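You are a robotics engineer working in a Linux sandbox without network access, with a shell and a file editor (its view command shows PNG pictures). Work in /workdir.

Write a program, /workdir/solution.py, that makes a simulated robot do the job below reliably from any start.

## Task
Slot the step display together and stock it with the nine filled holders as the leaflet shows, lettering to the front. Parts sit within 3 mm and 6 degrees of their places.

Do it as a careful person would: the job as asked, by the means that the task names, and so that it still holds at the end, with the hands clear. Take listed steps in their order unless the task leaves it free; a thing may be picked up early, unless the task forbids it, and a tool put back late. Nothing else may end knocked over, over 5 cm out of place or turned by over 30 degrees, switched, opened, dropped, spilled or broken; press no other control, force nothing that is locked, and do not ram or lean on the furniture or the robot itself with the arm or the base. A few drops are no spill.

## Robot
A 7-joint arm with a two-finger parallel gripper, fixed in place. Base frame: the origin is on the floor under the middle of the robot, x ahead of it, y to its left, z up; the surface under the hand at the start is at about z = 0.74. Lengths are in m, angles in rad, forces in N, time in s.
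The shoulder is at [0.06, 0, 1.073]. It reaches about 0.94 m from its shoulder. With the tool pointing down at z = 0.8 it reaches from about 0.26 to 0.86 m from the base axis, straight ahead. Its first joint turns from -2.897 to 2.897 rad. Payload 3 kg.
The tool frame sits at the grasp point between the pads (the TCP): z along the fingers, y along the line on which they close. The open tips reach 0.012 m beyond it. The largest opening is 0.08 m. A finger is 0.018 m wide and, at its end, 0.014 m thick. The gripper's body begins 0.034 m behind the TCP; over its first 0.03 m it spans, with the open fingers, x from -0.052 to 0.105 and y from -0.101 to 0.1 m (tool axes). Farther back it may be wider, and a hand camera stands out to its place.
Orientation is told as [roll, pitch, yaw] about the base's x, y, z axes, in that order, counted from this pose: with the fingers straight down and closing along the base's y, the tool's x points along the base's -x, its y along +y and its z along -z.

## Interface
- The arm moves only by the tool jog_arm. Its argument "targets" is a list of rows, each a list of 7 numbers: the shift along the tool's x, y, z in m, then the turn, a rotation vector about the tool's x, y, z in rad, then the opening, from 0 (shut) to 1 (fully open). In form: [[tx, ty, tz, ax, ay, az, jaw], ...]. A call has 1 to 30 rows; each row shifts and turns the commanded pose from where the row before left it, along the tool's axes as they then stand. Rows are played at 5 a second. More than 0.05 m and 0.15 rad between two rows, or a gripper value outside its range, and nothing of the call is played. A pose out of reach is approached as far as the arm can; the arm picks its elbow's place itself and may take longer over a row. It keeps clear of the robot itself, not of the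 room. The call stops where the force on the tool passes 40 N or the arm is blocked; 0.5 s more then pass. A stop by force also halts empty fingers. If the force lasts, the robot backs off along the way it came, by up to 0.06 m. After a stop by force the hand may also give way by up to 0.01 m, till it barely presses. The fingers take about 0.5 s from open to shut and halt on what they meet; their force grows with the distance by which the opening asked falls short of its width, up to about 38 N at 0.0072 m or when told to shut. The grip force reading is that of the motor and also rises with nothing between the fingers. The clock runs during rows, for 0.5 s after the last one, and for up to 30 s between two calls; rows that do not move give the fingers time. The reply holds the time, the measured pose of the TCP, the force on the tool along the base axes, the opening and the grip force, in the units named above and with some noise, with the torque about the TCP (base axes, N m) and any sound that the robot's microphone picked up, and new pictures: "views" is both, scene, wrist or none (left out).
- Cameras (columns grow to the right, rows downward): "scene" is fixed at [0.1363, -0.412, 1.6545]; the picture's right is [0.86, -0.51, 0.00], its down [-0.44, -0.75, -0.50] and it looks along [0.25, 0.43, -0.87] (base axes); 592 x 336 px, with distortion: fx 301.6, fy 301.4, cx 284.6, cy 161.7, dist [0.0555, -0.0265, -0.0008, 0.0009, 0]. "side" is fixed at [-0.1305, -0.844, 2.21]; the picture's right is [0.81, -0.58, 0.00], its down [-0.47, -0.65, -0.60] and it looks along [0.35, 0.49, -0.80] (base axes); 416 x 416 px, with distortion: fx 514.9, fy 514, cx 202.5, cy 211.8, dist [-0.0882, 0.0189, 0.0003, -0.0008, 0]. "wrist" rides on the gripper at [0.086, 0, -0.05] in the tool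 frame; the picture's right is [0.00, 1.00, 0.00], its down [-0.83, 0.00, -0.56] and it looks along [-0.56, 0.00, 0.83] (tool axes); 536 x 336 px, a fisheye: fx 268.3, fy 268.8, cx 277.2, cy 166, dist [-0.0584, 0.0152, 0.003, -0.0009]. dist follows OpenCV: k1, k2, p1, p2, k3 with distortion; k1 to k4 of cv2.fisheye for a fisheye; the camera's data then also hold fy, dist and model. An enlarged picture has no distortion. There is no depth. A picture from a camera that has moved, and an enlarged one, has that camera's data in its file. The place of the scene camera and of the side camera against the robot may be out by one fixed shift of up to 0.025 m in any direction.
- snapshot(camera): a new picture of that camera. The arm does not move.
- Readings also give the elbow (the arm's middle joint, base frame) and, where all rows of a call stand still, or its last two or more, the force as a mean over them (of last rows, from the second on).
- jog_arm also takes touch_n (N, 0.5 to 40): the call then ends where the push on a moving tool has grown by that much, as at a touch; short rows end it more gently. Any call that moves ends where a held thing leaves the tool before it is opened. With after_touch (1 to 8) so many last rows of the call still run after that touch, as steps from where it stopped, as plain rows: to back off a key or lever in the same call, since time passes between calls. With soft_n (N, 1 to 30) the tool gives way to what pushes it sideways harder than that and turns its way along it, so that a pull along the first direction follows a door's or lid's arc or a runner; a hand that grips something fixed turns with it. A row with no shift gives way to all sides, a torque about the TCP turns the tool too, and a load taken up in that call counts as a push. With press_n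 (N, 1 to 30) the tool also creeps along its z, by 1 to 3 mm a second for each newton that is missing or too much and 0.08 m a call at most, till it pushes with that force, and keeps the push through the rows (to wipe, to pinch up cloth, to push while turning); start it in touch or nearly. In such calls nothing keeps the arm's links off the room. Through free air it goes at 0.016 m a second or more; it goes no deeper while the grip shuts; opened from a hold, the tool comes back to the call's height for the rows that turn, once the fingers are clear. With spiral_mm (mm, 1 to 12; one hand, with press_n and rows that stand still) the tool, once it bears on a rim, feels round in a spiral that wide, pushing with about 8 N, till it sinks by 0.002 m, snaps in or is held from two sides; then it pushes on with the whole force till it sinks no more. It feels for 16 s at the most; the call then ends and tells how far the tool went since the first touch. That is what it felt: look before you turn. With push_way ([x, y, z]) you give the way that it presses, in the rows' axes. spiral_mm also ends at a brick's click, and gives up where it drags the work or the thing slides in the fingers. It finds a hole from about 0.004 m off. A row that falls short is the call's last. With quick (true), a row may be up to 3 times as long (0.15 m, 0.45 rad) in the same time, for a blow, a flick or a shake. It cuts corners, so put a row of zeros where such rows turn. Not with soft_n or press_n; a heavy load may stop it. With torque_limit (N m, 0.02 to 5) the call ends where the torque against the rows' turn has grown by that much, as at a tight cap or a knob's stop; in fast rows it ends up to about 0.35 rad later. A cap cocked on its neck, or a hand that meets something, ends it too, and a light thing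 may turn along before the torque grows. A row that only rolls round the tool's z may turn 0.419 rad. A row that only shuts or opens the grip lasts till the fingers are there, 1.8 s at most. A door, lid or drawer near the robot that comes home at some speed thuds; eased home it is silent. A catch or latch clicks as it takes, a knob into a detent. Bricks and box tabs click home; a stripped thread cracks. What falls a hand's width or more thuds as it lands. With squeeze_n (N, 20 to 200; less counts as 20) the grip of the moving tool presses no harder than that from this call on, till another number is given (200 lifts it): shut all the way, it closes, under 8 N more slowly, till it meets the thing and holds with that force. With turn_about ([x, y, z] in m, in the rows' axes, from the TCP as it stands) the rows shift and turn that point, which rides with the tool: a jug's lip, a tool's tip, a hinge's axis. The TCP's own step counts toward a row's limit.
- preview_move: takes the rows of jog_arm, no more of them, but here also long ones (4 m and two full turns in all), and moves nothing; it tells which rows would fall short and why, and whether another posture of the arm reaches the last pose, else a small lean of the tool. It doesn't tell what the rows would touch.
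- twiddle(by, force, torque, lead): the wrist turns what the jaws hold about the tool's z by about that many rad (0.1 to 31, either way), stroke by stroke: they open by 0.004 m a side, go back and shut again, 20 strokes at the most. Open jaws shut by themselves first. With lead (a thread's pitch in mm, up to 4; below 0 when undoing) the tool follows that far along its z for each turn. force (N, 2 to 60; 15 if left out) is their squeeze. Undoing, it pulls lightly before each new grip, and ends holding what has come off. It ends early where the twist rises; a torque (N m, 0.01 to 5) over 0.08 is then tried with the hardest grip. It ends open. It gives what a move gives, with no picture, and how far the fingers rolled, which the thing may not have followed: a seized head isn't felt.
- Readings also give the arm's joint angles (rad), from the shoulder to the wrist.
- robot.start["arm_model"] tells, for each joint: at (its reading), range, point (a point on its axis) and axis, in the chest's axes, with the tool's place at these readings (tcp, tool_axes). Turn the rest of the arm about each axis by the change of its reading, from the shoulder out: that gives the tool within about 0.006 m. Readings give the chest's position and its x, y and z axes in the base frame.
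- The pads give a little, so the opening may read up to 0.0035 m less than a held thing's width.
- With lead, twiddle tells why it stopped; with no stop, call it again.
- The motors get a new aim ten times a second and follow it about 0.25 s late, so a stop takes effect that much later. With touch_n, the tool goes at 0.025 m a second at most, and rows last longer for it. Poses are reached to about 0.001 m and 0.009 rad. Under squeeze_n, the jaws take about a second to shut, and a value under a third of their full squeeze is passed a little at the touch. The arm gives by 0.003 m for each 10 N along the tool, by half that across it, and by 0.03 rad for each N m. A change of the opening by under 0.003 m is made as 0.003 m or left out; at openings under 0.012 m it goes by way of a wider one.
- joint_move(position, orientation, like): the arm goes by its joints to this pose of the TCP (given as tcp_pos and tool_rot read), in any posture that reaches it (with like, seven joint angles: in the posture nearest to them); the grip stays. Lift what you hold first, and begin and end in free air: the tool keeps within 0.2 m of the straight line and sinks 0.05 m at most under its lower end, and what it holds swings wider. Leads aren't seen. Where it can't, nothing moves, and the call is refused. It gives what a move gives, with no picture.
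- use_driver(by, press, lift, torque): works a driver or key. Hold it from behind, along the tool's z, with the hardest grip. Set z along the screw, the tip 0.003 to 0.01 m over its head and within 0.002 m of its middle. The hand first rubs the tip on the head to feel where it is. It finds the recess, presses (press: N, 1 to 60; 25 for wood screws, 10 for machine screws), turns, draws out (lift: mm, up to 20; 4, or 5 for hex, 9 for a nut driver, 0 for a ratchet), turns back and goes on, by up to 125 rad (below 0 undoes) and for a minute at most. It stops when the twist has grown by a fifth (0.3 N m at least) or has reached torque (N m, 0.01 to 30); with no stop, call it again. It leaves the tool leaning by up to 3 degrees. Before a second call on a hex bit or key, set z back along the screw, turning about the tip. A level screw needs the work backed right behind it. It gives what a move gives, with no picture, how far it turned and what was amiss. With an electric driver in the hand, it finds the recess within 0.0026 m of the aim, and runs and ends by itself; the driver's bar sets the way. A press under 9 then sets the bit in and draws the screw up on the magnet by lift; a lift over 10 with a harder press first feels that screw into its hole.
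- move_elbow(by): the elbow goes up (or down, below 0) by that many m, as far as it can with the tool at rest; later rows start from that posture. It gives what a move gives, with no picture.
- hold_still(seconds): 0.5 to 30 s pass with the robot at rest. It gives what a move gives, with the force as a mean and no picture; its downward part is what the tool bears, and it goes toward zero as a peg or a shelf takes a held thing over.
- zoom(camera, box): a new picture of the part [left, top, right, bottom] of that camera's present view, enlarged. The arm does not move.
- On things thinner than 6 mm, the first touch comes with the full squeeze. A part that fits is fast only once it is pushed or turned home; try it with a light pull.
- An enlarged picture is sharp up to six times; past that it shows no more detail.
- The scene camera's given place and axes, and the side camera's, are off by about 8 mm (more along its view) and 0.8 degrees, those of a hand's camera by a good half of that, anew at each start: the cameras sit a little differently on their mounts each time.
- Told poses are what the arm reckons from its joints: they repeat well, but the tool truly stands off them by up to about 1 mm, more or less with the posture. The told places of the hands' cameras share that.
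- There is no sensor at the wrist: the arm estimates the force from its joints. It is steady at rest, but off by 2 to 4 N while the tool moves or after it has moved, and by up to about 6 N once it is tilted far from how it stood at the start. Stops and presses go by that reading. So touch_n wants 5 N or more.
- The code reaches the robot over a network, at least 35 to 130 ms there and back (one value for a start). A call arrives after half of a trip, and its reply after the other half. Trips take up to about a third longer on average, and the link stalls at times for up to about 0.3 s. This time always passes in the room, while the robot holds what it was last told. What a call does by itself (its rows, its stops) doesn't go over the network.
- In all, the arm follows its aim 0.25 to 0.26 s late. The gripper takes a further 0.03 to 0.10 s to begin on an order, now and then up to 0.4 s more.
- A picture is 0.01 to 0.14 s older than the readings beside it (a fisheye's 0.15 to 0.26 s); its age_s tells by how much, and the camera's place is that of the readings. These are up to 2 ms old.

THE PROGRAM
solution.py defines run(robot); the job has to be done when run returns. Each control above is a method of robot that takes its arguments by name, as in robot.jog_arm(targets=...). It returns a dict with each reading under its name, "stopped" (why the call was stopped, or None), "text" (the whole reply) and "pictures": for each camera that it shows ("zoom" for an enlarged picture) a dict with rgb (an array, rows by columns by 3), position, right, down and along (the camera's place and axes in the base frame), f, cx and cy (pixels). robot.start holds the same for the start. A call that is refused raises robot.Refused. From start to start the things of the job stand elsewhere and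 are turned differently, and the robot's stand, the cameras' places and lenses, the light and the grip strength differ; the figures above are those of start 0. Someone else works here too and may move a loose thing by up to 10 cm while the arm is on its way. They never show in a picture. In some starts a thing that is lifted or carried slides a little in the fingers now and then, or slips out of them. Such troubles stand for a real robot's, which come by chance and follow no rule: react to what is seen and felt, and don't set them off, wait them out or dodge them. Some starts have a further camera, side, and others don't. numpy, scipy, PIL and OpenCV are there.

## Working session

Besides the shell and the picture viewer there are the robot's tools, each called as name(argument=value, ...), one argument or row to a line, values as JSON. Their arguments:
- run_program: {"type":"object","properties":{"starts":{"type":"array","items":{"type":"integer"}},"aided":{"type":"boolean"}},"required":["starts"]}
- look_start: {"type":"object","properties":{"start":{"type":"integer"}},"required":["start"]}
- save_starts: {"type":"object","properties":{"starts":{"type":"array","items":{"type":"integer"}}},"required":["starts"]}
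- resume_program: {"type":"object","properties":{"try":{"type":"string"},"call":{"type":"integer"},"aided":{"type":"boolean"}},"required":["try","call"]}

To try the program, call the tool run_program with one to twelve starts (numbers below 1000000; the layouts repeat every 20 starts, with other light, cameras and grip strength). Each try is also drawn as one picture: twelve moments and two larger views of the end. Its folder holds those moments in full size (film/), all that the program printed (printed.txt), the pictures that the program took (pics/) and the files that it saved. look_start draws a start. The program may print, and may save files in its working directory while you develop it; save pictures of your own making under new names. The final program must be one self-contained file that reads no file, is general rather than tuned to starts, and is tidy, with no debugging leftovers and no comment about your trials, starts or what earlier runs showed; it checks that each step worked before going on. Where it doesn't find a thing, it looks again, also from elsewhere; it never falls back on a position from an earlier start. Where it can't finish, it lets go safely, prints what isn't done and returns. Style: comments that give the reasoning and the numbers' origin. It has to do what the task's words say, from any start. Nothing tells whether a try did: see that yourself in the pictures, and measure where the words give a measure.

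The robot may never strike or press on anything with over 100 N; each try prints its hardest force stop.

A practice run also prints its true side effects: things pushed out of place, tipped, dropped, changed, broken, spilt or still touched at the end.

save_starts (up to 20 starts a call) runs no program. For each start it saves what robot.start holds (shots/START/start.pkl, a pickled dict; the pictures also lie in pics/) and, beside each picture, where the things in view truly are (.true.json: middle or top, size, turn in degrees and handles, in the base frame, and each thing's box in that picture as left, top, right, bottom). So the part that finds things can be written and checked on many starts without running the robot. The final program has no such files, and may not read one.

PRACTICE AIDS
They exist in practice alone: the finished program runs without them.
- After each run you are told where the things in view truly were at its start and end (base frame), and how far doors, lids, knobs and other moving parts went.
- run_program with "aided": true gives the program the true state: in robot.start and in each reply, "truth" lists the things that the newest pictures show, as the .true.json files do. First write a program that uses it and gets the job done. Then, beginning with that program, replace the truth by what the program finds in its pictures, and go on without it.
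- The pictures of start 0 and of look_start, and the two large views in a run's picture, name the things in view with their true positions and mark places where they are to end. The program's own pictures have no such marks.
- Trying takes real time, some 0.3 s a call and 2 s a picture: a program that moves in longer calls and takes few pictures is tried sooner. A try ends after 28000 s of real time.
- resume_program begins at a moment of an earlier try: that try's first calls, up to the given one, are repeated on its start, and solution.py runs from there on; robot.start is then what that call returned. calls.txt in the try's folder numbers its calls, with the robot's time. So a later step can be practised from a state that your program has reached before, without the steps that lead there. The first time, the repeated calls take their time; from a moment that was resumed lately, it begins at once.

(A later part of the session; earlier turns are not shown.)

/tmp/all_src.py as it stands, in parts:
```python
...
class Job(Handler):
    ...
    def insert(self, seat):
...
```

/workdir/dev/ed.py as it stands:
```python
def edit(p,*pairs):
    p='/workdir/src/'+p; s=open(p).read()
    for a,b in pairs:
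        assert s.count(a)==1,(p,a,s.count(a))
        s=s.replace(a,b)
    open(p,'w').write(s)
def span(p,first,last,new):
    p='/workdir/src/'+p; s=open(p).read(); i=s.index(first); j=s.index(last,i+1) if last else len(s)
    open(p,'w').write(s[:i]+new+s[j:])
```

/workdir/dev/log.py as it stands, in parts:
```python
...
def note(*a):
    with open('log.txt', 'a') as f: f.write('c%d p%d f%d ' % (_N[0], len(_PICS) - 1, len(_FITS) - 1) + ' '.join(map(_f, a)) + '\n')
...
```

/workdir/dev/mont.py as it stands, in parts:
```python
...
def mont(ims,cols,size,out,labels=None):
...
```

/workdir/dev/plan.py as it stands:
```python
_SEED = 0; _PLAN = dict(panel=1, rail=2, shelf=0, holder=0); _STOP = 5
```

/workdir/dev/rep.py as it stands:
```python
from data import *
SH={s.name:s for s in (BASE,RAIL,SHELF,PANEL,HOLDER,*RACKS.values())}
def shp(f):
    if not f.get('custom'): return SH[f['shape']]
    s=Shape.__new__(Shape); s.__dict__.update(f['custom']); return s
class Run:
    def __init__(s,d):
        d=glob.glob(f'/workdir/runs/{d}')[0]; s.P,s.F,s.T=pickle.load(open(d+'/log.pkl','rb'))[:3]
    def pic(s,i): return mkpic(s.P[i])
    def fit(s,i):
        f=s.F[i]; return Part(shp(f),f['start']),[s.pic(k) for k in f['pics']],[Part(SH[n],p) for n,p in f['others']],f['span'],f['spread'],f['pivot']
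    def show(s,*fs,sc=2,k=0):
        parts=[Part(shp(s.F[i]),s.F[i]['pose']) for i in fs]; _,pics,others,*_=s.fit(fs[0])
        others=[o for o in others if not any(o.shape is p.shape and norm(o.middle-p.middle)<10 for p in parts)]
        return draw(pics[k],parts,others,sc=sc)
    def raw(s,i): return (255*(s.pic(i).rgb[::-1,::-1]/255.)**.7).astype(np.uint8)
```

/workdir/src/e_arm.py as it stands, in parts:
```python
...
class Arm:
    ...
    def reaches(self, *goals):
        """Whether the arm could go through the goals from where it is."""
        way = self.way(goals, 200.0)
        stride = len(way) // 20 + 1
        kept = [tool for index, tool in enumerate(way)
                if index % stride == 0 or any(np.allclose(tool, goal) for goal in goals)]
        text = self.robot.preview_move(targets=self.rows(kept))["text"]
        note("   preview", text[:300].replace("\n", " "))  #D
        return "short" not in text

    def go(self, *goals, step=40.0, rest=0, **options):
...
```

run_program(
  starts=[0],
  aided=true,
)

```text
start 0: the program ran to its end; ended at 0 s after 5 calls; force stops 0; side effects: none; picture: runs/019_start0/film.png
truly, at the start (base frame, m): stepped side panel middle [0.577, 0.296, 0.797], turned -180.0 degrees; stepped side panel middle [0.622, 0.296, 0.797], turned -180.0 degrees; name board middle [0.342, 0.034, 0.759], turned -90.0 degrees; pocket shelf middle [0.35, 0.302, 0.758], turned -90.0 degrees; filled gift holder middle [0.477, -0.228, 0.804], turned -92.0 degrees; filled gift holder middle [0.377, -0.146, 0.804], turned -85.0 degrees; filled gift holder middle [0.577, -0.31, 0.804], turned -78.0 degrees; notched rail middle [0.378, 0.034, 0.759], turned -90.0 degrees; pocket shelf middle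 [0.43, 0.302, 0.758], turned -90.0 degrees; filled gift holder middle [0.377, -0.31, 0.804], turned -96.0 degrees; filled gift holder middle [0.574, -0.163, 0.804], turned 3.0 degrees; filled gift holder middle [0.37, -0.235, 0.804], turned 178.0 degrees; notched rail middle [0.414, 0.034, 0.759], turned -90.0 degrees; pocket shelf middle [0.51, 0.302, 0.758], turned -90.0 degrees; filled gift holder middle [0.477, -0.31, 0.804], turned -100.0 degrees; filled gift holder middle [0.577, -0.228, 0.804], turned -93.0 degrees
truly, at the end (base frame, m): stepped side panel middle [0.577, 0.296, 0.797], turned -180.0 degrees; stepped side panel middle [0.622, 0.296, 0.797], turned -180.0 degrees; name board middle [0.342, 0.034, 0.759], turned -90.0 degrees; pocket shelf middle [0.35, 0.302, 0.758], turned -90.0 degrees; filled gift holder middle [0.477, -0.228, 0.804], turned -92.0 degrees; filled gift holder middle [0.377, -0.146, 0.804], turned -85.0 degrees; filled gift holder middle [0.577, -0.31, 0.804], turned -78.0 degrees; notched rail middle [0.378, 0.034, 0.759], turned -90.0 degrees; pocket shelf middle [0.43, 0.302, 0.758], turned -90.0 degrees; filled gift holder middle [0.377, -0.31, 0.804], turned -96.0 degrees; filled gift holder middle [0.574, -0.163, 0.804], turned 3.0 degrees; filled gift holder middle [0.37, -0.235, 0.804], turned 178.0 degrees; notched rail middle [0.414, 0.034, 0.759], turned -90.0 degrees; pocket shelf middle [0.51, 0.302, 0.758], turned -90.0 degrees; filled gift holder middle [0.477, -0.31, 0.804], turned -100.0 degrees; filled gift holder middle [0.577, -0.228, 0.804], turned -93.0 degrees
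ot_top_z': [0.746, 0.862]}]}
{'stopped': None, 'text': 'every row is in reach', 'every row is in reach': '', 'truth': [{'name': 'stepped side panel', 'centre': [0.577, 0.296, 0.797], 'size': [0.006, 0.168, 0.103], 'yaw': -180.0, 'tilt': 0, 'foot_top_z': [0.746, 0.848]}, {'name': 'stepped side panel', 'centre': [0.622, 0.296, 0.797], 'size': [0.006, 0.168, 0.103], 'yaw': -180.0, 'tilt': 0, 'foot_top_z': [0.746, 0.848]}, {'name': 'name board', 'centre': [0.342, 0.034, 0.759], 'size': [0.208, 0.004, 0.026], 'yaw': -90.0, 'tilt': 0, 'foot_top_z': [0.746, 0.772]}, {'name': 'pocket shelf', 'centre': [0.35, 0.302, 0.758], 'size': [0.212, 0.054, 0.009], 'yaw': -90.0, 'tilt': 0, 'foot_top_z': [0.754, 0.763]}, {'name': 'filled gift holder', 'centre': [0.477, -0.228, 0.804], 'size': [0.051, 0.034, 0.116], 'yaw': -92.0, 'tilt': 0, 'foot_top_z': [0.746, 0.862]}, {'name': 'filled gift holder', 'centre': [0.377, -0.146, 0.804], 'size': [0.051, 0.034, 0.116], 'yaw': -85.0, 'tilt': 0, 'foot_top_z': [0.746, 0.862]}, {'name': 'filled gift holder', 'centre': [0.577, -0.31, 0.804], 'size': [0.051, 0.034, 0.116], 'yaw': -78.0, 'tilt': 0, 'foot_top_z': [0.746, 0.862]}, {'name': 'notched rail', 'centre': [0.378, 0.034, 0.759], 'size': [0.208, 0.004, 0.026], 'yaw': -90.0, 'tilt': 0, 'foot_top_z': [0.746, 0.772]}, {'name': 'pocket shelf', 'centre': [0.43, 0.302, 0.758], 'size': [0.212, 0.054, 0.009], 'yaw': -90.0, 'tilt': 0, 'foot_top_z': [0.754, 0.763]}, {'name': 'filled gift holder', 'centre': [0.377, -0.31, 0.804], 'size': [0.051, 0.034, 0.116], 'yaw': -96.0, 'tilt': 0, 'foot_top_z': [0.746, 0.862]}, {'name': 'filled gift holder', 'centre': [0.574, -0.163, 0.804], 'size': [0.051, 0.034, 0.116], 'yaw': 3.0, 'tilt': 0, 'foot_top_z': [0.746, 0.862]}, {'name': 'filled gift holder', 'centre': [0.37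, -0.235, 0.804], 'size': [0.051, 0.034, 0.116], 'yaw': 178.0, 'tilt': 0, 'foot_top_z': [0.746, 0.862]}, {'name': 'notched rail', 'centre': [0.414, 0.034, 0.759], 'size': [0.208, 0.004, 0.026], 'yaw': -90.0, 'tilt': 0, 'foot_top_z': [0.746, 0.772]}, {'name': 'pocket shelf', 'centre': [0.51, 0.302, 0.758], 'size': [0.212, 0.054, 0.009], 'yaw': -90.0, 'tilt': 0, 'foot_top_z': [0.754, 0.763]}, {'name': 'filled gift holder', 'centre': [0.477, -0.31, 0.804], 'size': [0.051, 0.034, 0.116], 'yaw': -100.0, 'tilt': 0, 'foot_top_z': [0.746, 0.862]}, {'name': 'filled gift holder', 'centre': [0.577, -0.228, 0.804], 'size': [0.051, 0.034, 0.116], 'yaw': -93.0, 'tilt': 0, 'foot_top_z': [0.746, 0.862]}]}
```

```bash
cd /workdir && sed "s/'truth.*//" runs/019_start0/printed.txt | cut -c1-520; python3 - <<'EOF'
import sys; sys.path.insert(0,'dev')
from ed import *
edit('e_arm.py',('''        note("   preview", text[:300].replace("\\n", " "))  #D
        return "short" not in text''','''        note("   preview", text[:200].replace("\\n", " "))  #D
        return "every row is in reach" in text'''))
EOF
dev/mk.sh dev/log.py dev/exp3.py dev/plan.py && python3 dev/fake.py
```

```text
{'stopped': None, 'text': 'every row is in reach', 'every row is in reach': '', 
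{'stopped': None, 'text': 'would fall short: row 1, 2 (row 1: the arm is stretched; short by 0.48 m and 0.0 rad; another posture of the arm reaches the last pose)', 'would fall short': 'row 1, 2 (row 1: the arm is stretched; short by 0.48 m and 0.0 rad; another posture of the arm reaches the last pose)', 
{'stopped': None, 'text': 'every row is in reach', 'every row is in reach': '', 
{'stopped': None, 'text': "would fall short: row 1 (row 1: the arm would meet the robot's body; short by 0.045 m and 0.855 rad; another posture of the arm reaches the last pose)", 'would fall short': "row 1 (row 1: the arm would meet the robot's body; short by 0.045 m and 0.855 rad; another posture of the arm reaches the last pose)", 
{'stopped': None, 'text': 'every row is in reach', 'every row is in reach': '', 
undefined set()
unused set()
```

run_program(
  starts=[1,2,4,7,10,13],
  aided=true,
)

```text
start 1: the program ran to its end; ended at 978 s after 499 calls; force stops 0; side effects: none; picture: runs/020_start1/film.png
truly, at the start (base frame, m): stepped side panel middle [0.234, 0.794, 0.797], turned -135.0 degrees; stepped side panel middle [0.266, 0.826, 0.797], turned -135.0 degrees; name board middle [0.253, 0.443, 0.759], turned -45.0 degrees; pocket shelf middle [0.069, 0.638, 0.758], turned -45.0 degrees; filled gift holder middle [0.534, 0.353, 0.804], turned -47.0 degrees; filled gift holder middle [0.405, 0.354, 0.804], turned 123.0 degrees; filled gift holder middle [0.663, 0.366, 0.804], turned -33.0 degrees; notched rail middle [0.279, 0.468, 0.759], turned -45.0 degrees; pocket shelf middle [0.126, 0.694, 0.758], turned -45.0 degrees; filled gift holder middle [0.497, 0.235, 0.804], turned -108.0 degrees; filled gift holder middle [0.54, 0.476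, 0.804], turned -165.0 degrees; filled gift holder middle [0.474, 0.297, 0.804], turned 35.0 degrees; notched rail middle [0.304, 0.494, 0.759], turned -45.0 degrees; pocket shelf middle [0.182, 0.751, 0.758], turned -45.0 degrees; filled gift holder middle [0.592, 0.295, 0.804], turned -55.0 degrees; filled gift holder middle [0.605, 0.424, 0.804], turned -48.0 degrees
truly, at the end (base frame, m): stepped side panel middle [0.462, 0.52, 0.801], turned -45.0 degrees; stepped side panel middle [0.33, 0.652, 0.801], turned -45.0 degrees; name board middle [0.343, 0.533, 0.775], turned -45.0 degrees; pocket shelf middle [0.069, 0.638, 0.758], turned -45.0 degrees; filled gift holder middle [0.534, 0.353, 0.804], turned -47.0 degrees; filled gift holder middle [0.405, 0.354, 0.804], turned 123.0 degrees; filled gift holder middle [0.663, 0.366, 0.804], turned -33.0 degrees; notched rail middle [0.423, 0.612, 0.831], turned -45.0 degrees; pocket shelf middle [0.126, 0.694, 0.758], turned -45.0 degrees; filled gift holder middle [0.497, 0.235, 0.804], turned -108.0 degrees; filled gift holder middle [0.54, 0.476, 0.804], turned -165.0 degrees; filled gift holder middle [0.474, 0.297, 0.804], turned 35.0 degrees; notched rail middle [0.383, 0.573, 0.803], turned -45.0 degrees; pocket shelf middle [0.182, 0.751, 0.758], turned -45.0 degrees; filled gift holder middle [0.592, 0.295, 0.804], turned -55.0 degrees; filled gift holder middle [0.605, 0.424, 0.804], turned -48.0 degrees
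seated 5

start 2: the program ran to its end; ended at 2849 s after 1213 calls; force stops 1, the hardest at 40 N; side effects: none; picture: runs/020_start2/film.png
truly, at the start (base frame, m): stepped side panel middle [0.234, 0.653, 0.797], turned -135.0 degrees; stepped side panel middle [0.266, 0.684, 0.797], turned -135.0 degrees; name board middle [0.253, 0.301, 0.759], turned -45.0 degrees; pocket shelf middle [0.069, 0.496, 0.758], turned -45.0 degrees; filled gift holder middle [0.534, 0.212, 0.804], turned -47.0 degrees; filled gift holder middle [0.405, 0.199, 0.804], turned -40.0 degrees; filled gift holder middle [0.663, 0.224, 0.804], turned -33.0 degrees; notched rail middle [0.279, 0.327, 0.759], turned -45.0 degrees; pocket shelf middle [0.126, 0.553, 0.758], turned -45.0 degrees; filled gift holder middle [0.521, 0.083, 0.804], turned -51.0 degrees; filled gift holder middle [0.547, 0.34, 0.804], turned -44.0 degrees; filled gift holder middle [0.463, 0.141, 0.804], turned -37.0 degrees; notched rail middle [0.304, 0.352, 0.759], turned -45.0 degrees; pocket shelf middle [0.182, 0.61, 0.758], turned -45.0 degrees; filled gift holder middle [0.582, 0.156, 0.804], turned -112.0 degrees; filled gift holder middle [0.605, 0.307, 0.804], turned 135.0 degrees
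truly, at the end (base frame, m): stepped side panel middle [0.33, 0.51, 0.801], turned -45.0 degrees; stepped side panel middle [0.462, 0.378, 0.801], turned -45.0 degrees; name board middle [0.253, 0.301, 0.759], turned -45.0 degrees; pocket shelf middle [0.069, 0.496, 0.758], turned -45.0 degrees; filled gift holder middle [0.534, 0.212, 0.804], turned -47.0 degrees; filled gift holder middle [0.405, 0.199, 0.804], turned -40.0 degrees; filled gift holder middle [0.663, 0.224, 0.804], turned -33.0 degrees; notched rail middle [0.279, 0.327, 0.759], turned -45.0 degrees; pocket shelf middle [0.126, 0.553, 0.758], turned -45.0 degrees; filled gift holder middle [0.521, 0.083, 0.804], turned -51.0 degrees; filled gift holder middle [0.547, 0.34, 0.804], turned -44.0 degrees; filled gift holder middle [0.463, 0.141, 0.804], turned -37.0 degrees; notched rail middle [0.304, 0.352, 0.759], turned -45.0 degrees; pocket shelf middle [0.183, 0.61, 0.758], turned -54.0 degrees; filled gift holder middle [0.582, 0.156, 0.804], turned -112.0 degrees; filled gift holder middle [0.605, 0.307, 0.804], turned 135.0 degrees
seated 2

start 4: the program ran to its end; ended at 1019 s after 514 calls; force stops 0; side effects: none; picture: runs/020_start4/film.png
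truly, at the start (base frame, m): stepped side panel middle [0.269, 0.759, 0.797], turned -135.0 degrees; stepped side panel middle [0.301, 0.791, 0.797], turned -135.0 degrees; name board middle [0.288, 0.407, 0.759], turned -45.0 degrees; pocket shelf middle [0.105, 0.602, 0.758], turned -45.0 degrees; filled gift holder middle [0.569, 0.318, 0.804], turned -47.0 degrees; filled gift holder middle [0.441, 0.305, 0.804], turned -40.0 degrees; filled gift holder middle [0.698, 0.33, 0.804], turned -33.0 degrees; notched rail middle [0.314, 0.433, 0.759], turned -45.0 degrees; pocket shelf middle [0.161, 0.659, 0.758], turned -45.0 degrees; filled gift holder middle [0.561, 0.207, 0.804], turned 34.0 degrees; filled gift holder middle [0.582, 0.446, 0.804], turned -44.0 degrees; filled gift holder middle [0.499, 0.247, 0.804], turned -37.0 degrees; notched rail middle [0.339, 0.458, 0.759], turned -45.0 degrees; pocket shelf middle [0.218, 0.716, 0.758], turned -45.0 degrees; filled gift holder middle [0.627, 0.26, 0.804], turned -55.0 degrees; filled gift holder middle [0.64, 0.388, 0.804], turned -48.0 degrees
truly, at the end (base frame, m): stepped side panel middle [0.497, 0.485, 0.801], turned -45.0 degrees; stepped side panel middle [0.365, 0.615, 0.801], turned -45.0 degrees; name board middle [0.325, 0.443, 0.759], turned -44.0 degrees; pocket shelf middle [0.105, 0.602, 0.758], turned -45.0 degrees; filled gift holder middle [0.569, 0.318, 0.804], turned -47.0 degrees; filled gift holder middle [0.441, 0.305, 0.804], turned -40.0 degrees; filled gift holder middle [0.698, 0.33, 0.804], turned -33.0 degrees; notched rail middle [0.314, 0.433, 0.759], turned -45.0 degrees; pocket shelf middle [0.161, 0.659, 0.758], turned -45.0 degrees; filled gift holder middle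 [0.561, 0.207, 0.804], turned 34.0 degrees; filled gift holder middle [0.582, 0.446, 0.804], turned -44.0 degrees; filled gift holder middle [0.499, 0.247, 0.804], turned -37.0 degrees; notched rail middle [0.339, 0.458, 0.759], turned -45.0 degrees; pocket shelf middle [0.218, 0.716, 0.758], turned -45.0 degrees; filled gift holder middle [0.627, 0.26, 0.804], turned -55.0 degrees; filled gift holder middle [0.64, 0.388, 0.804], turned -48.0 degrees
seated 2

start 7: the program ran to its end; ended at 2229 s after 978 calls; force stops 0; side effects: none; picture: runs/020_start7/film.png
truly, at the start (base frame, m): stepped side panel middle [0.163, 0.723, 0.797], turned -135.0 degrees; stepped side panel middle [0.195, 0.755, 0.797], turned -135.0 degrees; name board middle [0.182, 0.372, 0.759], turned -45.0 degrees; pocket shelf middle [-0.001, 0.567, 0.758], turned -45.0 degrees; filled gift holder middle [0.477, 0.295, 0.804], turned 38.0 degrees; filled gift holder middle [0.335, 0.27, 0.804], turned -40.0 degrees; filled gift holder middle [0.609, 0.295, 0.804], turned -77.0 degrees; notched rail middle [0.208, 0.397, 0.759], turned -45.0 degrees; pocket shelf middle [0.055, 0.624, 0.758], turned -45.0 degrees; filled gift holder middle [0.435, 0.143, 0.804], turned 157.0 degrees; filled gift holder middle [0.476, 0.411, 0.804], turned -44.0 degrees; filled gift holder middle [0.393, 0.212, 0.804], turned -37.0 degrees; notched rail middle [0.233, 0.423, 0.759], turned -45.0 degrees; pocket shelf middle [0.112, 0.68, 0.758], turned -45.0 degrees; filled gift holder middle [0.521, 0.224, 0.804], turned -55.0 degrees; filled gift holder middle [0.534, 0.353, 0.804], turned -48.0 degrees
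truly, at the end (base frame, m): stepped side panel middle [0.259, 0.58, 0.801], turned -45.0 degrees; stepped side panel middle [0.391, 0.449, 0.801], turned -45.0 degrees; name board middle [0.272, 0.461, 0.775], turned -45.0 degrees; pocket shelf middle [-0.001, 0.567, 0.758], turned -45.0 degrees; filled gift holder middle [0.477, 0.295, 0.804], turned 38.0 degrees; filled gift holder middle [0.335, 0.27, 0.804], turned -40.0 degrees; filled gift holder middle [0.609, 0.295, 0.804], turned -77.0 degrees; notched rail middle [0.208, 0.397, 0.759], turned -45.0 degrees; pocket shelf middle [0.055, 0.624, 0.758], turned -45.0 degrees; filled gift holder middle [0.435, 0.143, 0.804], turned 157.0 degrees; filled gift holder middle [0.476, 0.411, 0.804], turned -44.0 degrees; filled gift holder middle [0.393, 0.212, 0.804], turned -37.0 degrees; notched rail middle [0.454, 0.567, 0.963], turned -16.0 degrees; pocket shelf middle [0.112, 0.68, 0.758], turned -45.0 degrees; filled gift holder middle [0.521, 0.224, 0.804], turned -55.0 degrees; filled gift holder middle [0.534, 0.353, 0.804], turned -48.0 degrees
seated 3

start 10: the program ran to its end; ended at 2906 s after 1245 calls; force stops 0; side effects: none; picture: runs/020_start10/film.png
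truly, at the start (base frame, m): stepped side panel middle [0.234, 0.723, 0.797], turned -135.0 degrees; stepped side panel middle [0.266, 0.755, 0.797], turned -135.0 degrees; name board middle [0.253, 0.372, 0.759], turned -45.0 degrees; pocket shelf middle [0.069, 0.567, 0.758], turned -45.0 degrees; filled gift holder middle [0.539, 0.302, 0.804], turned 140.0 degrees; filled gift holder middle [0.413, 0.284, 0.804], turned -44.0 degrees; filled gift holder middle [0.663, 0.295, 0.804], turned -33.0 degrees; notched rail middle [0.279, 0.397, 0.759], turned -45.0 degrees; pocket shelf middle [0.126, 0.624, 0.758], turned -45.0 degrees; filled gift holder middle [0.515, 0.163, 0.804], turned 116.0 degrees; filled gift holder middle [0.547, 0.411, 0.804], turned -44.0 degrees; filled gift holder middle [0.463, 0.212, 0.804], turned -37.0 degrees; notched rail middle [0.304, 0.423, 0.759], turned -45.0 degrees; pocket shelf middle [0.182, 0.68, 0.758], turned -45.0 degrees; filled gift holder middle [0.592, 0.224, 0.804], turned -55.0 degrees; filled gift holder middle [0.605, 0.353, 0.804], turned -48.0 degrees
truly, at the end (base frame, m): stepped side panel middle [0.33, 0.581, 0.801], turned -45.0 degrees; stepped side panel middle [0.462, 0.449, 0.801], turned -45.0 degrees; name board middle [0.29, 0.407, 0.755], turned -45.0 degrees; pocket shelf middle [0.069, 0.567, 0.758], turned -45.0 degrees; filled gift holder middle [0.539, 0.302, 0.804], turned 140.0 degrees; filled gift holder middle [0.413, 0.284, 0.804], turned -44.0 degrees; filled gift holder middle [0.663, 0.295, 0.804], turned -33.0 degrees; notched rail middle [0.279, 0.397, 0.759], turned -45.0 degrees; pocket shelf middle [0.126, 0.624, 0.758], turned -45.0 degrees; filled gift holder middle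 [0.515, 0.163, 0.804], turned 116.0 degrees; filled gift holder middle [0.547, 0.411, 0.804], turned -44.0 degrees; filled gift holder middle [0.463, 0.212, 0.804], turned -37.0 degrees; notched rail middle [0.304, 0.423, 0.759], turned -45.0 degrees; pocket shelf middle [0.183, 0.68, 0.758], turned -45.0 degrees; filled gift holder middle [0.592, 0.224, 0.804], turned -55.0 degrees; filled gift holder middle [0.605, 0.353, 0.804], turned -48.0 degrees
seated 2

start 13: the program ran to its end; ended at 703 s after 350 calls; force stops 0; side effects: none; picture: runs/020_start13/film.png
truly, at the start (base frame, m): stepped side panel middle [0.163, 0.653, 0.797], turned -135.0 degrees; stepped side panel middle [0.195, 0.684, 0.797], turned -135.0 degrees; name board middle [0.182, 0.301, 0.759], turned -45.0 degrees; pocket shelf middle [-0.001, 0.496, 0.758], turned -45.0 degrees; filled gift holder middle [0.461, 0.19, 0.804], turned 66.0 degrees; filled gift holder middle [0.335, 0.199, 0.804], turned -40.0 degrees; filled gift holder middle [0.588, 0.208, 0.804], turned -163.0 degrees; notched rail middle [0.208, 0.327, 0.759], turned -45.0 degrees; pocket shelf middle [0.055, 0.553, 0.758], turned -45.0 degrees; filled gift holder middle [0.451, 0.083, 0.804], turned -51.0 degrees; filled gift holder middle [0.494, 0.337, 0.804], turned -137.0 degrees; filled gift holder middle [0.393, 0.141, 0.804], turned -37.0 degrees; notched rail middle [0.233, 0.352, 0.759], turned -45.0 degrees; pocket shelf middle [0.112, 0.61, 0.758], turned -45.0 degrees; filled gift holder middle [0.521, 0.154, 0.804], turned -55.0 degrees; filled gift holder middle [0.534, 0.282, 0.804], turned -48.0 degrees
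truly, at the end (base frame, m): stepped side panel middle [0.259, 0.51, 0.801], turned -45.0 degrees; stepped side panel middle [0.391, 0.378, 0.801], turned -45.0 degrees; name board middle [0.248, 0.368, 0.748], turned -45.0 degrees; pocket shelf middle [-0.001, 0.496, 0.758], turned -45.0 degrees; filled gift holder middle [0.461, 0.19, 0.804], turned 66.0 degrees; filled gift holder middle [0.335, 0.199, 0.804], turned -40.0 degrees; filled gift holder middle [0.588, 0.208, 0.804], turned -163.0 degrees; notched rail middle [0.208, 0.327, 0.759], turned -45.0 degrees; pocket shelf middle [0.055, 0.553, 0.758], turned -45.0 degrees; filled gift holder middle [0.451, 0.083, 0.804], turned -51.0 degrees; filled gift holder middle [0.494, 0.337, 0.804], turned -137.0 degrees; filled gift holder middle [0.393, 0.141, 0.804], turned -37.0 degrees; notched rail middle [0.233, 0.352, 0.759], turned -45.0 degrees; pocket shelf middle [0.112, 0.61, 0.758], turned -45.0 degrees; filled gift holder middle [0.521, 0.154, 0.804], turned -55.0 degrees; filled gift holder middle [0.534, 0.282, 0.804], turned -48.0 degrees
seated 2
```

```bash
cd /workdir; for s in 1 2 4; do echo "--- $s"; grep -E "==|!!|SEARCH|TRUE|toppled|set down" runs/020_start$s/log.txt | grep -v "every row\|would fall" | cut -c1-150 | head -34; done
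```

```text
--- 1
c41 p13 f59 == right side panel 63.10
c56 p15 f70 == DROP panel 32 [2.21 -70.86 73.05]
c57 p15 f70 !! SETBACK forced
c61 p16 f80 !! jog_arm stopped in row 4: the held thing left the tool; the commanded pose is now the measured one
c61 p16 f80 !! SETBACK stopped in row 4: the held thing left the tool
c93 p26 f94  SEARCH side panel plain 0.89 [9.09 -18.42 2.62] [0.00 -1.00 0.00] [416.14 577.58 758.67]
c105 p30 f99  SEARCH side panel plain 0.88 [8.86 -18.14 3.16] [-0.00 -1.00 0.00] [415.77 577.62 759.21]
c105 p30 f99  TRUE [[stepped side p [-0.77 1.38 1.79] 90]]
c107 p30 f115 == RESCUE side panel 56 True 0.60 0.97 [56.00 -12.59 74.02] [-18.53 -13.37 51.25] [0.00 0.00 1.00]
c120 p32 f126  set down True [-0.47 0.63 0.10 -2.59 -4.77 0.55] [-0.50 -0.40 4.40]
c123 p32 f126 == right side panel 291.30
c127 p33 f127 !! SETBACK the side panel isn't where it was seen
c164 p45 f141  SEARCH side panel plain 0.86 [-45.61 32.92 2.68] [0.00 -1.00 -0.00] [341.15 575.40 758.73]
c176 p49 f147  SEARCH side panel plain 0.84 [-45.66 33.19 3.11] [-0.00 -1.00 -0.00] [340.92 575.56 759.16]
c176 p49 f147  TRUE [[stepped side p [-0.92 1.44 1.84] 90]]
c178 p49 f163 == RESCUE side panel 56 True 0.30 1.27 [56.00 -11.86 73.99] [-18.91 130.63 39.25] [0.00 0.00 1.00]
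c192 p51 f166  set down True [-0.06 0.67 -0.39 5.03 0.44 2.78] [1.50 0.40 3.80]
c195 p51 f166 == right side panel 441.70
c227 p57 f186 == left side panel 493.90
c258 p64 f214 == front rail 536.20
c269 p66 f217 == DROP rail 2 [-175.94 -0.26 51.64]
c270 p66 f217 !! SETBACK forced
c302 p76 f231  SEARCH rail green 0.54 [-233.41 67.54 -28.01] [0.06 -0.00 1.00] [183.60 467.50 728.04]
c314 p80 f244  SEARCH rail green 0.42 [-234.06 129.26 2.70] [0.04 0.00 1.00] [139.60 510.80 758.75]
c314 p80 f244  TRUE [[name board [119.40 -63.80 7.25] 0]]
c327 p84 f257  SEARCH rail green 0.77 [-194.56 -0.74 8.74] [-0.01 -0.00 1.00] [259.28 446.49 764.79]
c339 p88 f270  SEARCH rail green 0.84 [-194.51 -1.24 8.92] [0.01 -0.00 1.00] [259.68 446.17 764.97]
c339 p88 f270  TRUE [[name board [-0.68 0.83 1.03] 0]]
c348 p91 f287 == front rail 729.20
c375 p97 f299 == middle rail 767.00
c386 p99 f302 == DROP rail 12 [-19.14 0.04 103.64]
c387 p99 f302 !! SETBACK forced
c419 p109 f316  SEARCH rail plain 0.91 [-23.78 -0.17 57.98] [0.01 -0.00 1.00] [379.96 567.33 814.03]
c431 p113 f323  SEARCH rail plain 0.90 [-23.83 0.31 58.33] [0.01 -0.00 1.00] [379.59 567.64 814.38]
--- 2
c41 p13 f90 == right side panel 64.10
c71 p19 f110 == left side panel 156.40
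c83 p21 f113 == DROP panel 4 [48.26 208.60 71.05]
c84 p21 f113 !! SETBACK forced
c116 p31 f127  SEARCH side panel plain 0.80 [16.48 221.99 5.10] [-0.06 -1.00 -0.06] [252.39 613.95 761.67]
c128 p35 f133  SEARCH side panel plain 0.86 [16.37 222.08 5.57] [-0.06 -1.00 -0.07] [252.25 613.94 762.14]
c128 p35 f133  TRUE [[stepped side p [-0.25 -0.94 0.86] 94]]
c146 p41 f158  SEARCH shelf plain 0.80 [-35.00 267.37 0.69] [0.00 -0.00 1.00] [183.88 609.96 757.26]
c158 p45 f164  SEARCH shelf plain 0.84 [-34.93 267.69 0.59] [-0.00 -0.00 -1.00] [183.70 610.23 757.16]
c158 p45 f164  TRUE [[pocket shelf [-0.70 -0.23 0.84] 0]]
c160 p45 f164 == RESCUE side panel 56 True 0.45 1.19 [56.00 -11.30 73.21] [12.23 210.88 39.25] [0.00 0.00 1.00]
c166 p46 f165 !! SETBACK the fingers don't get round the side panel
c200 p56 f179  SEARCH side panel plain 0.82 [16.65 221.86 5.52] [-0.06 -1.00 -0.06] [252.60 613.98 762.09]
c212 p60 f187  SEARCH side panel plain 0.85 [16.49 221.96 5.40] [-0.06 -1.00 -0.07] [252.42 613.94 761.97]
c212 p60 f187  TRUE [[stepped side p [-0.42 -0.94 1.03] 94]]
c231 p66 f212  SEARCH rail plain 0.84 [-129.62 -0.96 0.43] [0.03 -0.00 1.00] [305.52 352.75 756.99]
c243 p70 f218  SEARCH rail plain 0.88 [-129.92 -0.77 0.69] [0.01 -0.00 1.00] [305.17 352.67 757.26]
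c243 p70 f218  TRUE [[notched rail [-1.17 -0.67 1.74] 0]]
c245 p70 f218 == RESCUE side panel 56 True 0.45 1.19 [56.00 -11.22 73.26] [12.23 210.88 39.25] [0.00 0.00 1.00]
c252 p71 f219 !! SETBACK the fingers don't get round the side panel
c291 p83 f233  SEARCH side panel plain 0.78 [16.51 221.80 5.15] [-0.06 -1.00 -0.07] [252.54 613.84 761.72]
c303 p87 f240  SEARCH side panel plain 0.82 [16.35 222.10 5.26] [-0.06 -1.00 -0.07] [252.22 613.94 761.83]
c303 p87 f240  TRUE [[stepped side p [-0.22 -0.94 1.17] 94]]
c321 p93 f270  SEARCH rail plain 0.87 [-130.09 -1.01 1.76] [0.02 -0.00 1.00] [305.23 352.38 758.33]
c333 p97 f278  SEARCH rail plain 0.90 [-130.05 -0.86 1.09] [0.01 -0.00 1.00] [305.15 352.52 757.66]
c333 p97 f278  TRUE [[notched rail [-1.15 -0.52 1.34] 0]]
c335 p97 f278 == RESCUE side panel 56 True 0.45 1.19 [56.00 -11.37 73.24] [12.23 210.88 39.25] [0.00 0.00 1.00]
c342 p98 f279 !! SETBACK the fingers don't get round the side panel
c381 p110 f293  SEARCH side panel plain 0.85 [16.45 221.86 5.27] [-0.06 -1.00 -0.07] [252.46 613.84 761.84]
c393 p114 f300  SEARCH side panel plain 0.83 [16.32 222.06 5.55] [-0.06 -1.00 -0.07] [252.22 613.89 762.11]
c393 p114 f300  TRUE [[stepped side p [-0.22 -0.89 0.89] 94]]
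c411 p120 f330  SEARCH rail plain 0.87 [-165.91 -1.54 1.21] [0.01 -0.00 1.00] [280.15 326.79 757.78]
c423 p124 f342  SEARCH rail plain 0.87 [-130.12 -0.85 1.53] [0.01 -0.00 1.00] [305.08 352.48 758.10]
c423 p124 f342  TRUE [[name board [-52.08 -51.48 0.90] 0] [notched rail [-26.08 -25.48 0.90] 0] [notched rail [-1.08 -0.48 0.90] 0]]
--- 4
c41 p13 f68 == right side panel 60.80
c53 p15 f71 == DROP panel 16 [68.91 88.78 75.45]
c54 p15 f71 !! SETBACK forced
c63 p17 f83  set down True [0.62 0.36 -0.49 0.61 -0.09 -4.90] [-1.40 2.00 2.40]
c85 p23 f101 == right side panel 168.40
c144 p32 f162 == left side panel 290.90
c212 p42 f206 == front rail 389.50
c224 p44 f209 == DROP rail 6 [-131.39 1.23 51.65]
c225 p44 f209 !! SETBACK forced
c257 p54 f223  SEARCH rail green 0.83 [-150.87 0.27 2.50] [0.01 -0.00 1.00] [325.45 441.88 758.03]
c269 p58 f232  SEARCH rail green 0.90 [-150.95 0.71 1.89] [0.01 -0.00 1.00] [325.08 442.13 757.41]
c269 p58 f232  TRUE [[name board [-0.08 0.87 1.59] 0]]
c275 p60 f249 !! SETBACK no part for the front rail is in sight and in reach
c300 p68 f268 !! SETBACK no part for the front rail is in sight and in reach
c343 p82 f300  SEARCH rail plain 0.83 [-129.63 1.11 2.03] [0.03 -0.01 1.00] [339.62 457.73 757.56]
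c355 p86 f310  SEARCH rail plain 0.93 [-129.85 1.12 1.82] [0.01 -0.00 1.00] [339.45 457.57 757.35]
c355 p86 f310  TRUE [[name board [-14.45 -14.57 1.65] 0] [notched rail [-0.45 0.43 1.65] 0]]
c367 p90 f323  SEARCH rail plain 0.60 [-236.98 22.67 -26.52] [-0.23 -0.01 0.97] [249.48 395.56 729.01]
c379 p94 f336  SEARCH rail green 0.71 [-146.08 1.66 2.18] [0.34 -0.01 0.94] [327.79 446.29 757.71]
c379 p94 f336  TRUE [[name board [-2.79 -3.29 1.29] 0]]
c379 p94 f336 !! SETBACK no part for the front rail is in sight and in reach
c422 p108 f368  SEARCH rail plain 0.77 [-129.74 1.32 1.95] [0.02 -0.00 1.00] [339.38 457.80 757.48]
c434 p112 f377  SEARCH rail plain 0.89 [-129.86 1.25 1.74] [0.01 -0.00 1.00] [339.35 457.66 757.27]
c434 p112 f377  TRUE [[notched rail [-0.35 0.34 1.73] 0]]
c434 p112 f377 !! SETBACK no part for the front rail is in sight and in reach
c477 p126 f407  SEARCH rail plain 0.84 [-130.07 1.55 2.53] [0.01 -0.00 1.00] [339.00 457.72 758.06]
c489 p130 f415  SEARCH rail green 0.90 [-150.91 0.34 1.63] [0.00 -0.00 1.00] [325.37 441.90 757.15]
c489 p130 f415  TRUE [[name board [-0.37 1.10 1.85] 0] [notched rail [13.63 16.10 1.85] 0]]
c501 p134 f426  SEARCH rail plain 0.86 [-129.84 1.17 2.49] [0.01 -0.00 1.00] [339.42 457.62 758.02]
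c513 p138 f431  SEARCH rail plain 0.88 [-129.79 1.32 1.96] [0.01 -0.00 1.00] [339.35 457.77 757.49]
c513 p138 f431  TRUE [[notched rail [-0.35 0.23 1.51] 0]]
c513 p138 f431 !! SETBACK no part for the front rail is in sight and in reach
```

```bash
cd /workdir && cat > dev/ev <<'EOF'
#!/bin/bash
# ev RUN START [n] [extra pattern]
grep -E "==|!!|toppled|set down|Error${4:+|$4}| TRUE" -B0 /workdir/runs/$1_start$2/log.txt >/dev/null
awk -v pat="==|!!|toppled|set down|Error${4:+|$4}" '/SEARCH/{s=$0; sub(/\[[^\[]*\]$/,"",s); next} / TRUE/{print s; s=""; next} $0~pat{if(s!="")print s; s=""; print}' /workdir/runs/$1_start$2/log.txt | grep -v "every row\|would fall\|SETBACK forced\|!! jog_arm" | sed -E 's/([0-9]{2})\.[0-9]+/\1/g; s/^c[0-9]+ //' | cut -c1-135 | head -${3:-20}
EOF
chmod +x dev/ev; for s in 7 10 13; do echo "--- $s"; dev/ev 020 $s 26; done; grep -h "real time" runs/020*/log.txt | cut -c1-200; grep -h still runs/020*/log.txt | awk '{k=$5; v=$(NF-1); n[k]++; if(v<0.5)b[k]++; if(v<0.44)c[k]++; if(v<0.38)d[k]++; if($NF>2.5)m[k]++} END{for(k in n)print k,n[k],b[k],c[k],d[k],m[k]}'
```

```text
--- 7
p13 f77 == right side panel 63
p14 f78 !! SETBACK the side panel isn't where it was seen
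p24 f92  SEARCH side panel plain 0.31 [73 276 18] [-0.65 -0.26 -0.72] 
p32 f118  SEARCH side panel plain 0.67 [217 209 83] [-0.97 0.17 -0.15] 
p32 f134 == right side panel 207
p34 f137 == DROP panel 1 [36 242 71]
p48 f164  SEARCH side panel plain 0.71 [33 262 39] [-0.00 0.00 1.00] 
p56 f206  SEARCH side panel plain 0.70 [78 261 39] [-0.00 0.00 1.00] 
p56 f206 == right side panel 427
p62 f226 == left side panel 496
p69 f254 == front rail 547
p71 f257 == DROP rail 11 [-83 1.78 75]
p85 f277  SEARCH rail green 0.83 [-99 0.96 1.59] [0.01 0.00 1.00] 
p87 f294 == RESCUE rail 4 True 0.01 0.00 [-0.00 0.01 -1.96] [55 231 1.00] [0.00 0.00 1.00]
p89 f297  set down True [-0.05 -0.07 -0.46 1.73 0.70 -3.76] [1.50 0.50 4.20]
p90 f297 == front rail 712
p96 f309 == middle rail 763
p98 f312 == DROP rail 11 [-19 -0.45 103]
p112 f334  SEARCH rail plain 0.61 [-42 3.61 36] [0.94 0.00 0.35] 
p114 f349 == RESCUE rail 26 True 0.15 0.15 [9.05 0.00 -9.62] [55 240 1.00] [0.00 0.00 1.00]
p115 f350 !! SETBACK the rail isn't where it was seen
p129 f363  SEARCH rail plain 0.66 [-42 3.48 36] [0.94 0.00 0.35] 
p131 f378 == RESCUE rail 26 True 0.15 0.15 [8.30 0.02 -9.87] [55 240 1.00] [0.00 0.00 1.00]
p132 f379 !! SETBACK the fingers have missed the rail
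p148 f406  SEARCH rail green 0.29 [-226 161 -28] [0.27 -0.01 0.96] 
p156 f432  SEARCH rail plain 0.34 [133 49 63] [0.13 0.98 0.13] 
--- 10
p13 f65 == right side panel 62
p19 f93 == left side panel 161
p21 f96 == DROP panel 7 [55 179 72]
p35 f115  SEARCH side panel plain 0.74 [15 185 5.46] [-0.00 0.98 0.18] 
p37 f132 == RESCUE side panel 56 True 0.60 0.79 [56 3.28 84] [-16 148 39] [0.00 0.00 1.00]
p39 f135  set down True [0.09 -0.46 -0.35 5.52 0.43 -2.61] [-1.00 -0.50 5.20]
p39 f135 == left side panel 358
p40 f136 !! SETBACK the side panel isn't where it was seen
p54 f154  SEARCH side panel plain 0.83 [-15 96 2.97] [0.00 -1.00 -0.00] 
p64 f189  SEARCH rail plain 0.82 [-165 -0.64 0.43] [0.01 -0.00 1.00] 
p64 f189 == RESCUE side panel 56 True 0.60 0.97 [56 -12 73] [-43 22 51] [0.00 0.00 1.00]
p66 f200  set down True [0.44 0.14 -0.09 0.97 -0.28 6.05] [2.70 3.20 10]
p66 f200 == left side panel 580
p67 f201 !! SETBACK the side panel isn't where it was seen
p83 f221  SEARCH side panel plain 0.79 [-91 -7.15 12] [0.06 -0.99 0.10] 
p93 f264  SEARCH rail plain 0.90 [-165 -0.84 1.30] [0.02 0.00 1.00] 
p101 f290  SEARCH rail plain 0.53 [-234 63 -25] [-0.06 0.00 1.00] 
p109 f316  SEARCH rail plain 0.50 [138 27 -24] [0.53 0.00 0.85] 
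p117 f342  SEARCH rail plain 0.53 [137 167 -26] [0.02 -0.00 1.00] 
p125 f368  SEARCH rail plain 0.43 [-235 149 -25] [-0.07 -0.00 1.00] 
p133 f394  SEARCH rail plain 0.44 [-230 189 -25] [0.31 -0.00 0.95] 
p141 f420  SEARCH rail plain 0.56 [-227 -243 -28] [0.42 -0.00 0.91] 
p149 f446  SEARCH rail plain 0.48 [-229 -158 -25] [0.27 -0.00 0.96] 
p149 f446 !! SETBACK a rail is nowhere to be seen
p165 f473  SEARCH rail green 0.45 [-234 131 2.00] [0.07 0.00 1.00] 
p173 f499  SEARCH rail plain 0.56 [134 -22 -8.10] [0.22 -0.00 0.97] 
--- 13
p13 f54 == right side panel 64
p19 f66 == left side panel 149
p21 f77 == DROP panel 1 [35 241 71]
p35 f101  SEARCH side panel plain 0.75 [33 263 39] [0.00 0.00 1.00] 
p37 f118 == left side panel 313
p44 f130 == front rail 365
p46 f133 == DROP rail 12 [-74 -0.77 75]
p60 f155  SEARCH rail green 0.75 [-108 0.51 -9.52] [1.00 -0.00 -0.01] 
p62 f172 !! SETBACK no part for the front rail is in sight and in reach
p70 f191 !! SETBACK no part for the front rail is in sight and in reach
p80 f210 !! SETBACK no part for the front rail is in sight and in reach
p90 f229 !! SETBACK no part for the front rail is in sight and in reach
p100 f248 !! SETBACK no part for the front rail is in sight and in reach
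c499 p128 f373 real time 1338.48 {'hold_still': 135.27048325538635, 'snapshot': 3.440049171447754, 'jog_arm': 597.8052432537079, 'zoom': 153.18835854530334, 'preview_move': 35.23528075218201}
c1245 p374 f1048 real time 3487.77 {'hold_still': 299.67537808418274, 'snapshot': 3.7674198150634766, 'jog_arm': 1553.1294593811035, 'zoom': 464.8941173553467, 'preview_move': 17.769447088241577}
c350 p100 f248 real time 917.17 {'hold_still': 93.49449419975281, 'snapshot': 3.387148857116699, 'jog_arm': 397.96177768707275, 'zoom': 119.85748362541199}
c1213 p363 f1036 real time 3424.95 {'hold_still': 291.7984437942505, 'snapshot': 3.271967649459839, 'jog_arm': 1389.981772184372, 'zoom': 465.1843628883362, 'preview_move': 83.00458359718323}
c514 p138 f431 real time 1387.60 {'hold_still': 121.11412000656128, 'snapshot': 3.30601167678833, 'jog_arm': 635.8752825260162, 'zoom': 160.73626351356506, 'preview_move': 5.774168252944946}
c978 p288 f811 real time 3574.08 {'hold_still': 372.00239849090576, 'snapshot': 3.9681339263916016, 'jog_arm': 1865.1742947101593, 'zoom': 397.7491216659546, 'preview_move': 24.06579852104187}
side 7 1 1 1 2
shelf 120 1 1 1 1
rail 104 31 8 1 2
holder 360    8
time 6 6 6 6 4
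```

```bash
cd /workdir && sed -n '/^c107 /,/^c127 /p' runs/020_start1/log.txt | grep -v "still\|preview\|every row" | cut -c1-130; sed -n '/^c160 /,/^c166 /p' runs/020_start2/log.txt | grep " down\| pick" | cut -c1-130;  grep -m1 " pick" runs/020_start7/log.txt; grep -h " pick" runs/020_start*/log.txt | awk '$2=="p14"{print $5}' | xargs; cat > /tmp/t2.py <<'EOF'
from rep import *
R=Run('020_start1')
for n,ts in R.T:
    if 31<=n<=34: print(n,[(t['centre'],t['tilt']) for t in ts if 'panel' in t['name'] and t['centre'][0]>0.3][:1])
R7=Run('020_start7'); R2=Run('020_start2')
mont([R.raw(31),R.raw(32),R7.show(78,sc=1),R2.show(165,sc=1),R7.show(334,sc=1,k=1),R7.show(350,sc=1)],3,520,'/tmp/m.png')
EOF
dev/py /tmp/t2.py | uniq
```

```text
c107 p30 f115 == RESCUE side panel 56 True 0.60 0.97 [56.00 -12.59 74.02] [-18.53 -13.37 51.25] [0.00 0.00 1.00]
c111 p31 f116  pick 0.92 [-0.08 -0.25 0.44 -0.35 -0.72 -0.71]
c111 p31 f116    align [-6.12 0.21 8.49 -2.60 -0.20 2.54]
c112 p31 f116    align [0.45 -0.50 0.51 -2.60 -0.20 2.54]
c113 p31 f116  down [0.36 -0.78 0.56 -0.60 -0.20 2.54] [0.00 1.30 1.80]
c114 p31 f116  shut 55.30 37.20 [0.80 1.30 1.50]
c115 p31 f116   carry 16 120.15
c118 p32 f126   grip 0.81 [-0.06 0.94 0.20 -4.46 -2.40 -4.17] 55.30 
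c119 p32 f126    align [-0.28 -0.56 -0.77 -0.98 4.80 4.51]
c120 p32 f126  set down True [-0.47 0.63 0.10 -2.59 -4.77 0.55] [-0.50 -0.40 4.40]
c123 p32 f126 == right side panel 291.30
c127 p33 f127  pick 0.28 [-6.35 5.48 0.08 2.43 -0.02 -14.49]
c164 p46 f165  pick 0.80 [-0.35 0.36 0.11 1.39 0.48 -3.56]
c166 p46 f165  down [6.91 -0.40 14.08 -0.65 1.68 3.34] [-2.00 0.80 0.30]
c47 p14 f78  pick 0.56 [-0.03 0.17 0.25 0.88 1.90 4.33]
0.81 0.76 0.64 0.76 0.83 0.56
31 [([0.415, 0.579, 0.761], 90)]
32 [([0.415, 0.579, 0.761], 90)]
32 [([0.415, 0.578, 0.761], 90)]
32 [([0.415, 0.578, 0.775], 90)]
32 [([0.394, 0.561, 0.833], 0)]
33 [([0.393, 0.562, 0.816], 0)]
33 [([0.393, 0.562, 0.809], 0)]
33 [([0.34, 0.577, 0.761], 90)]
34 [([0.34, 0.577, 0.761], 90)]
```

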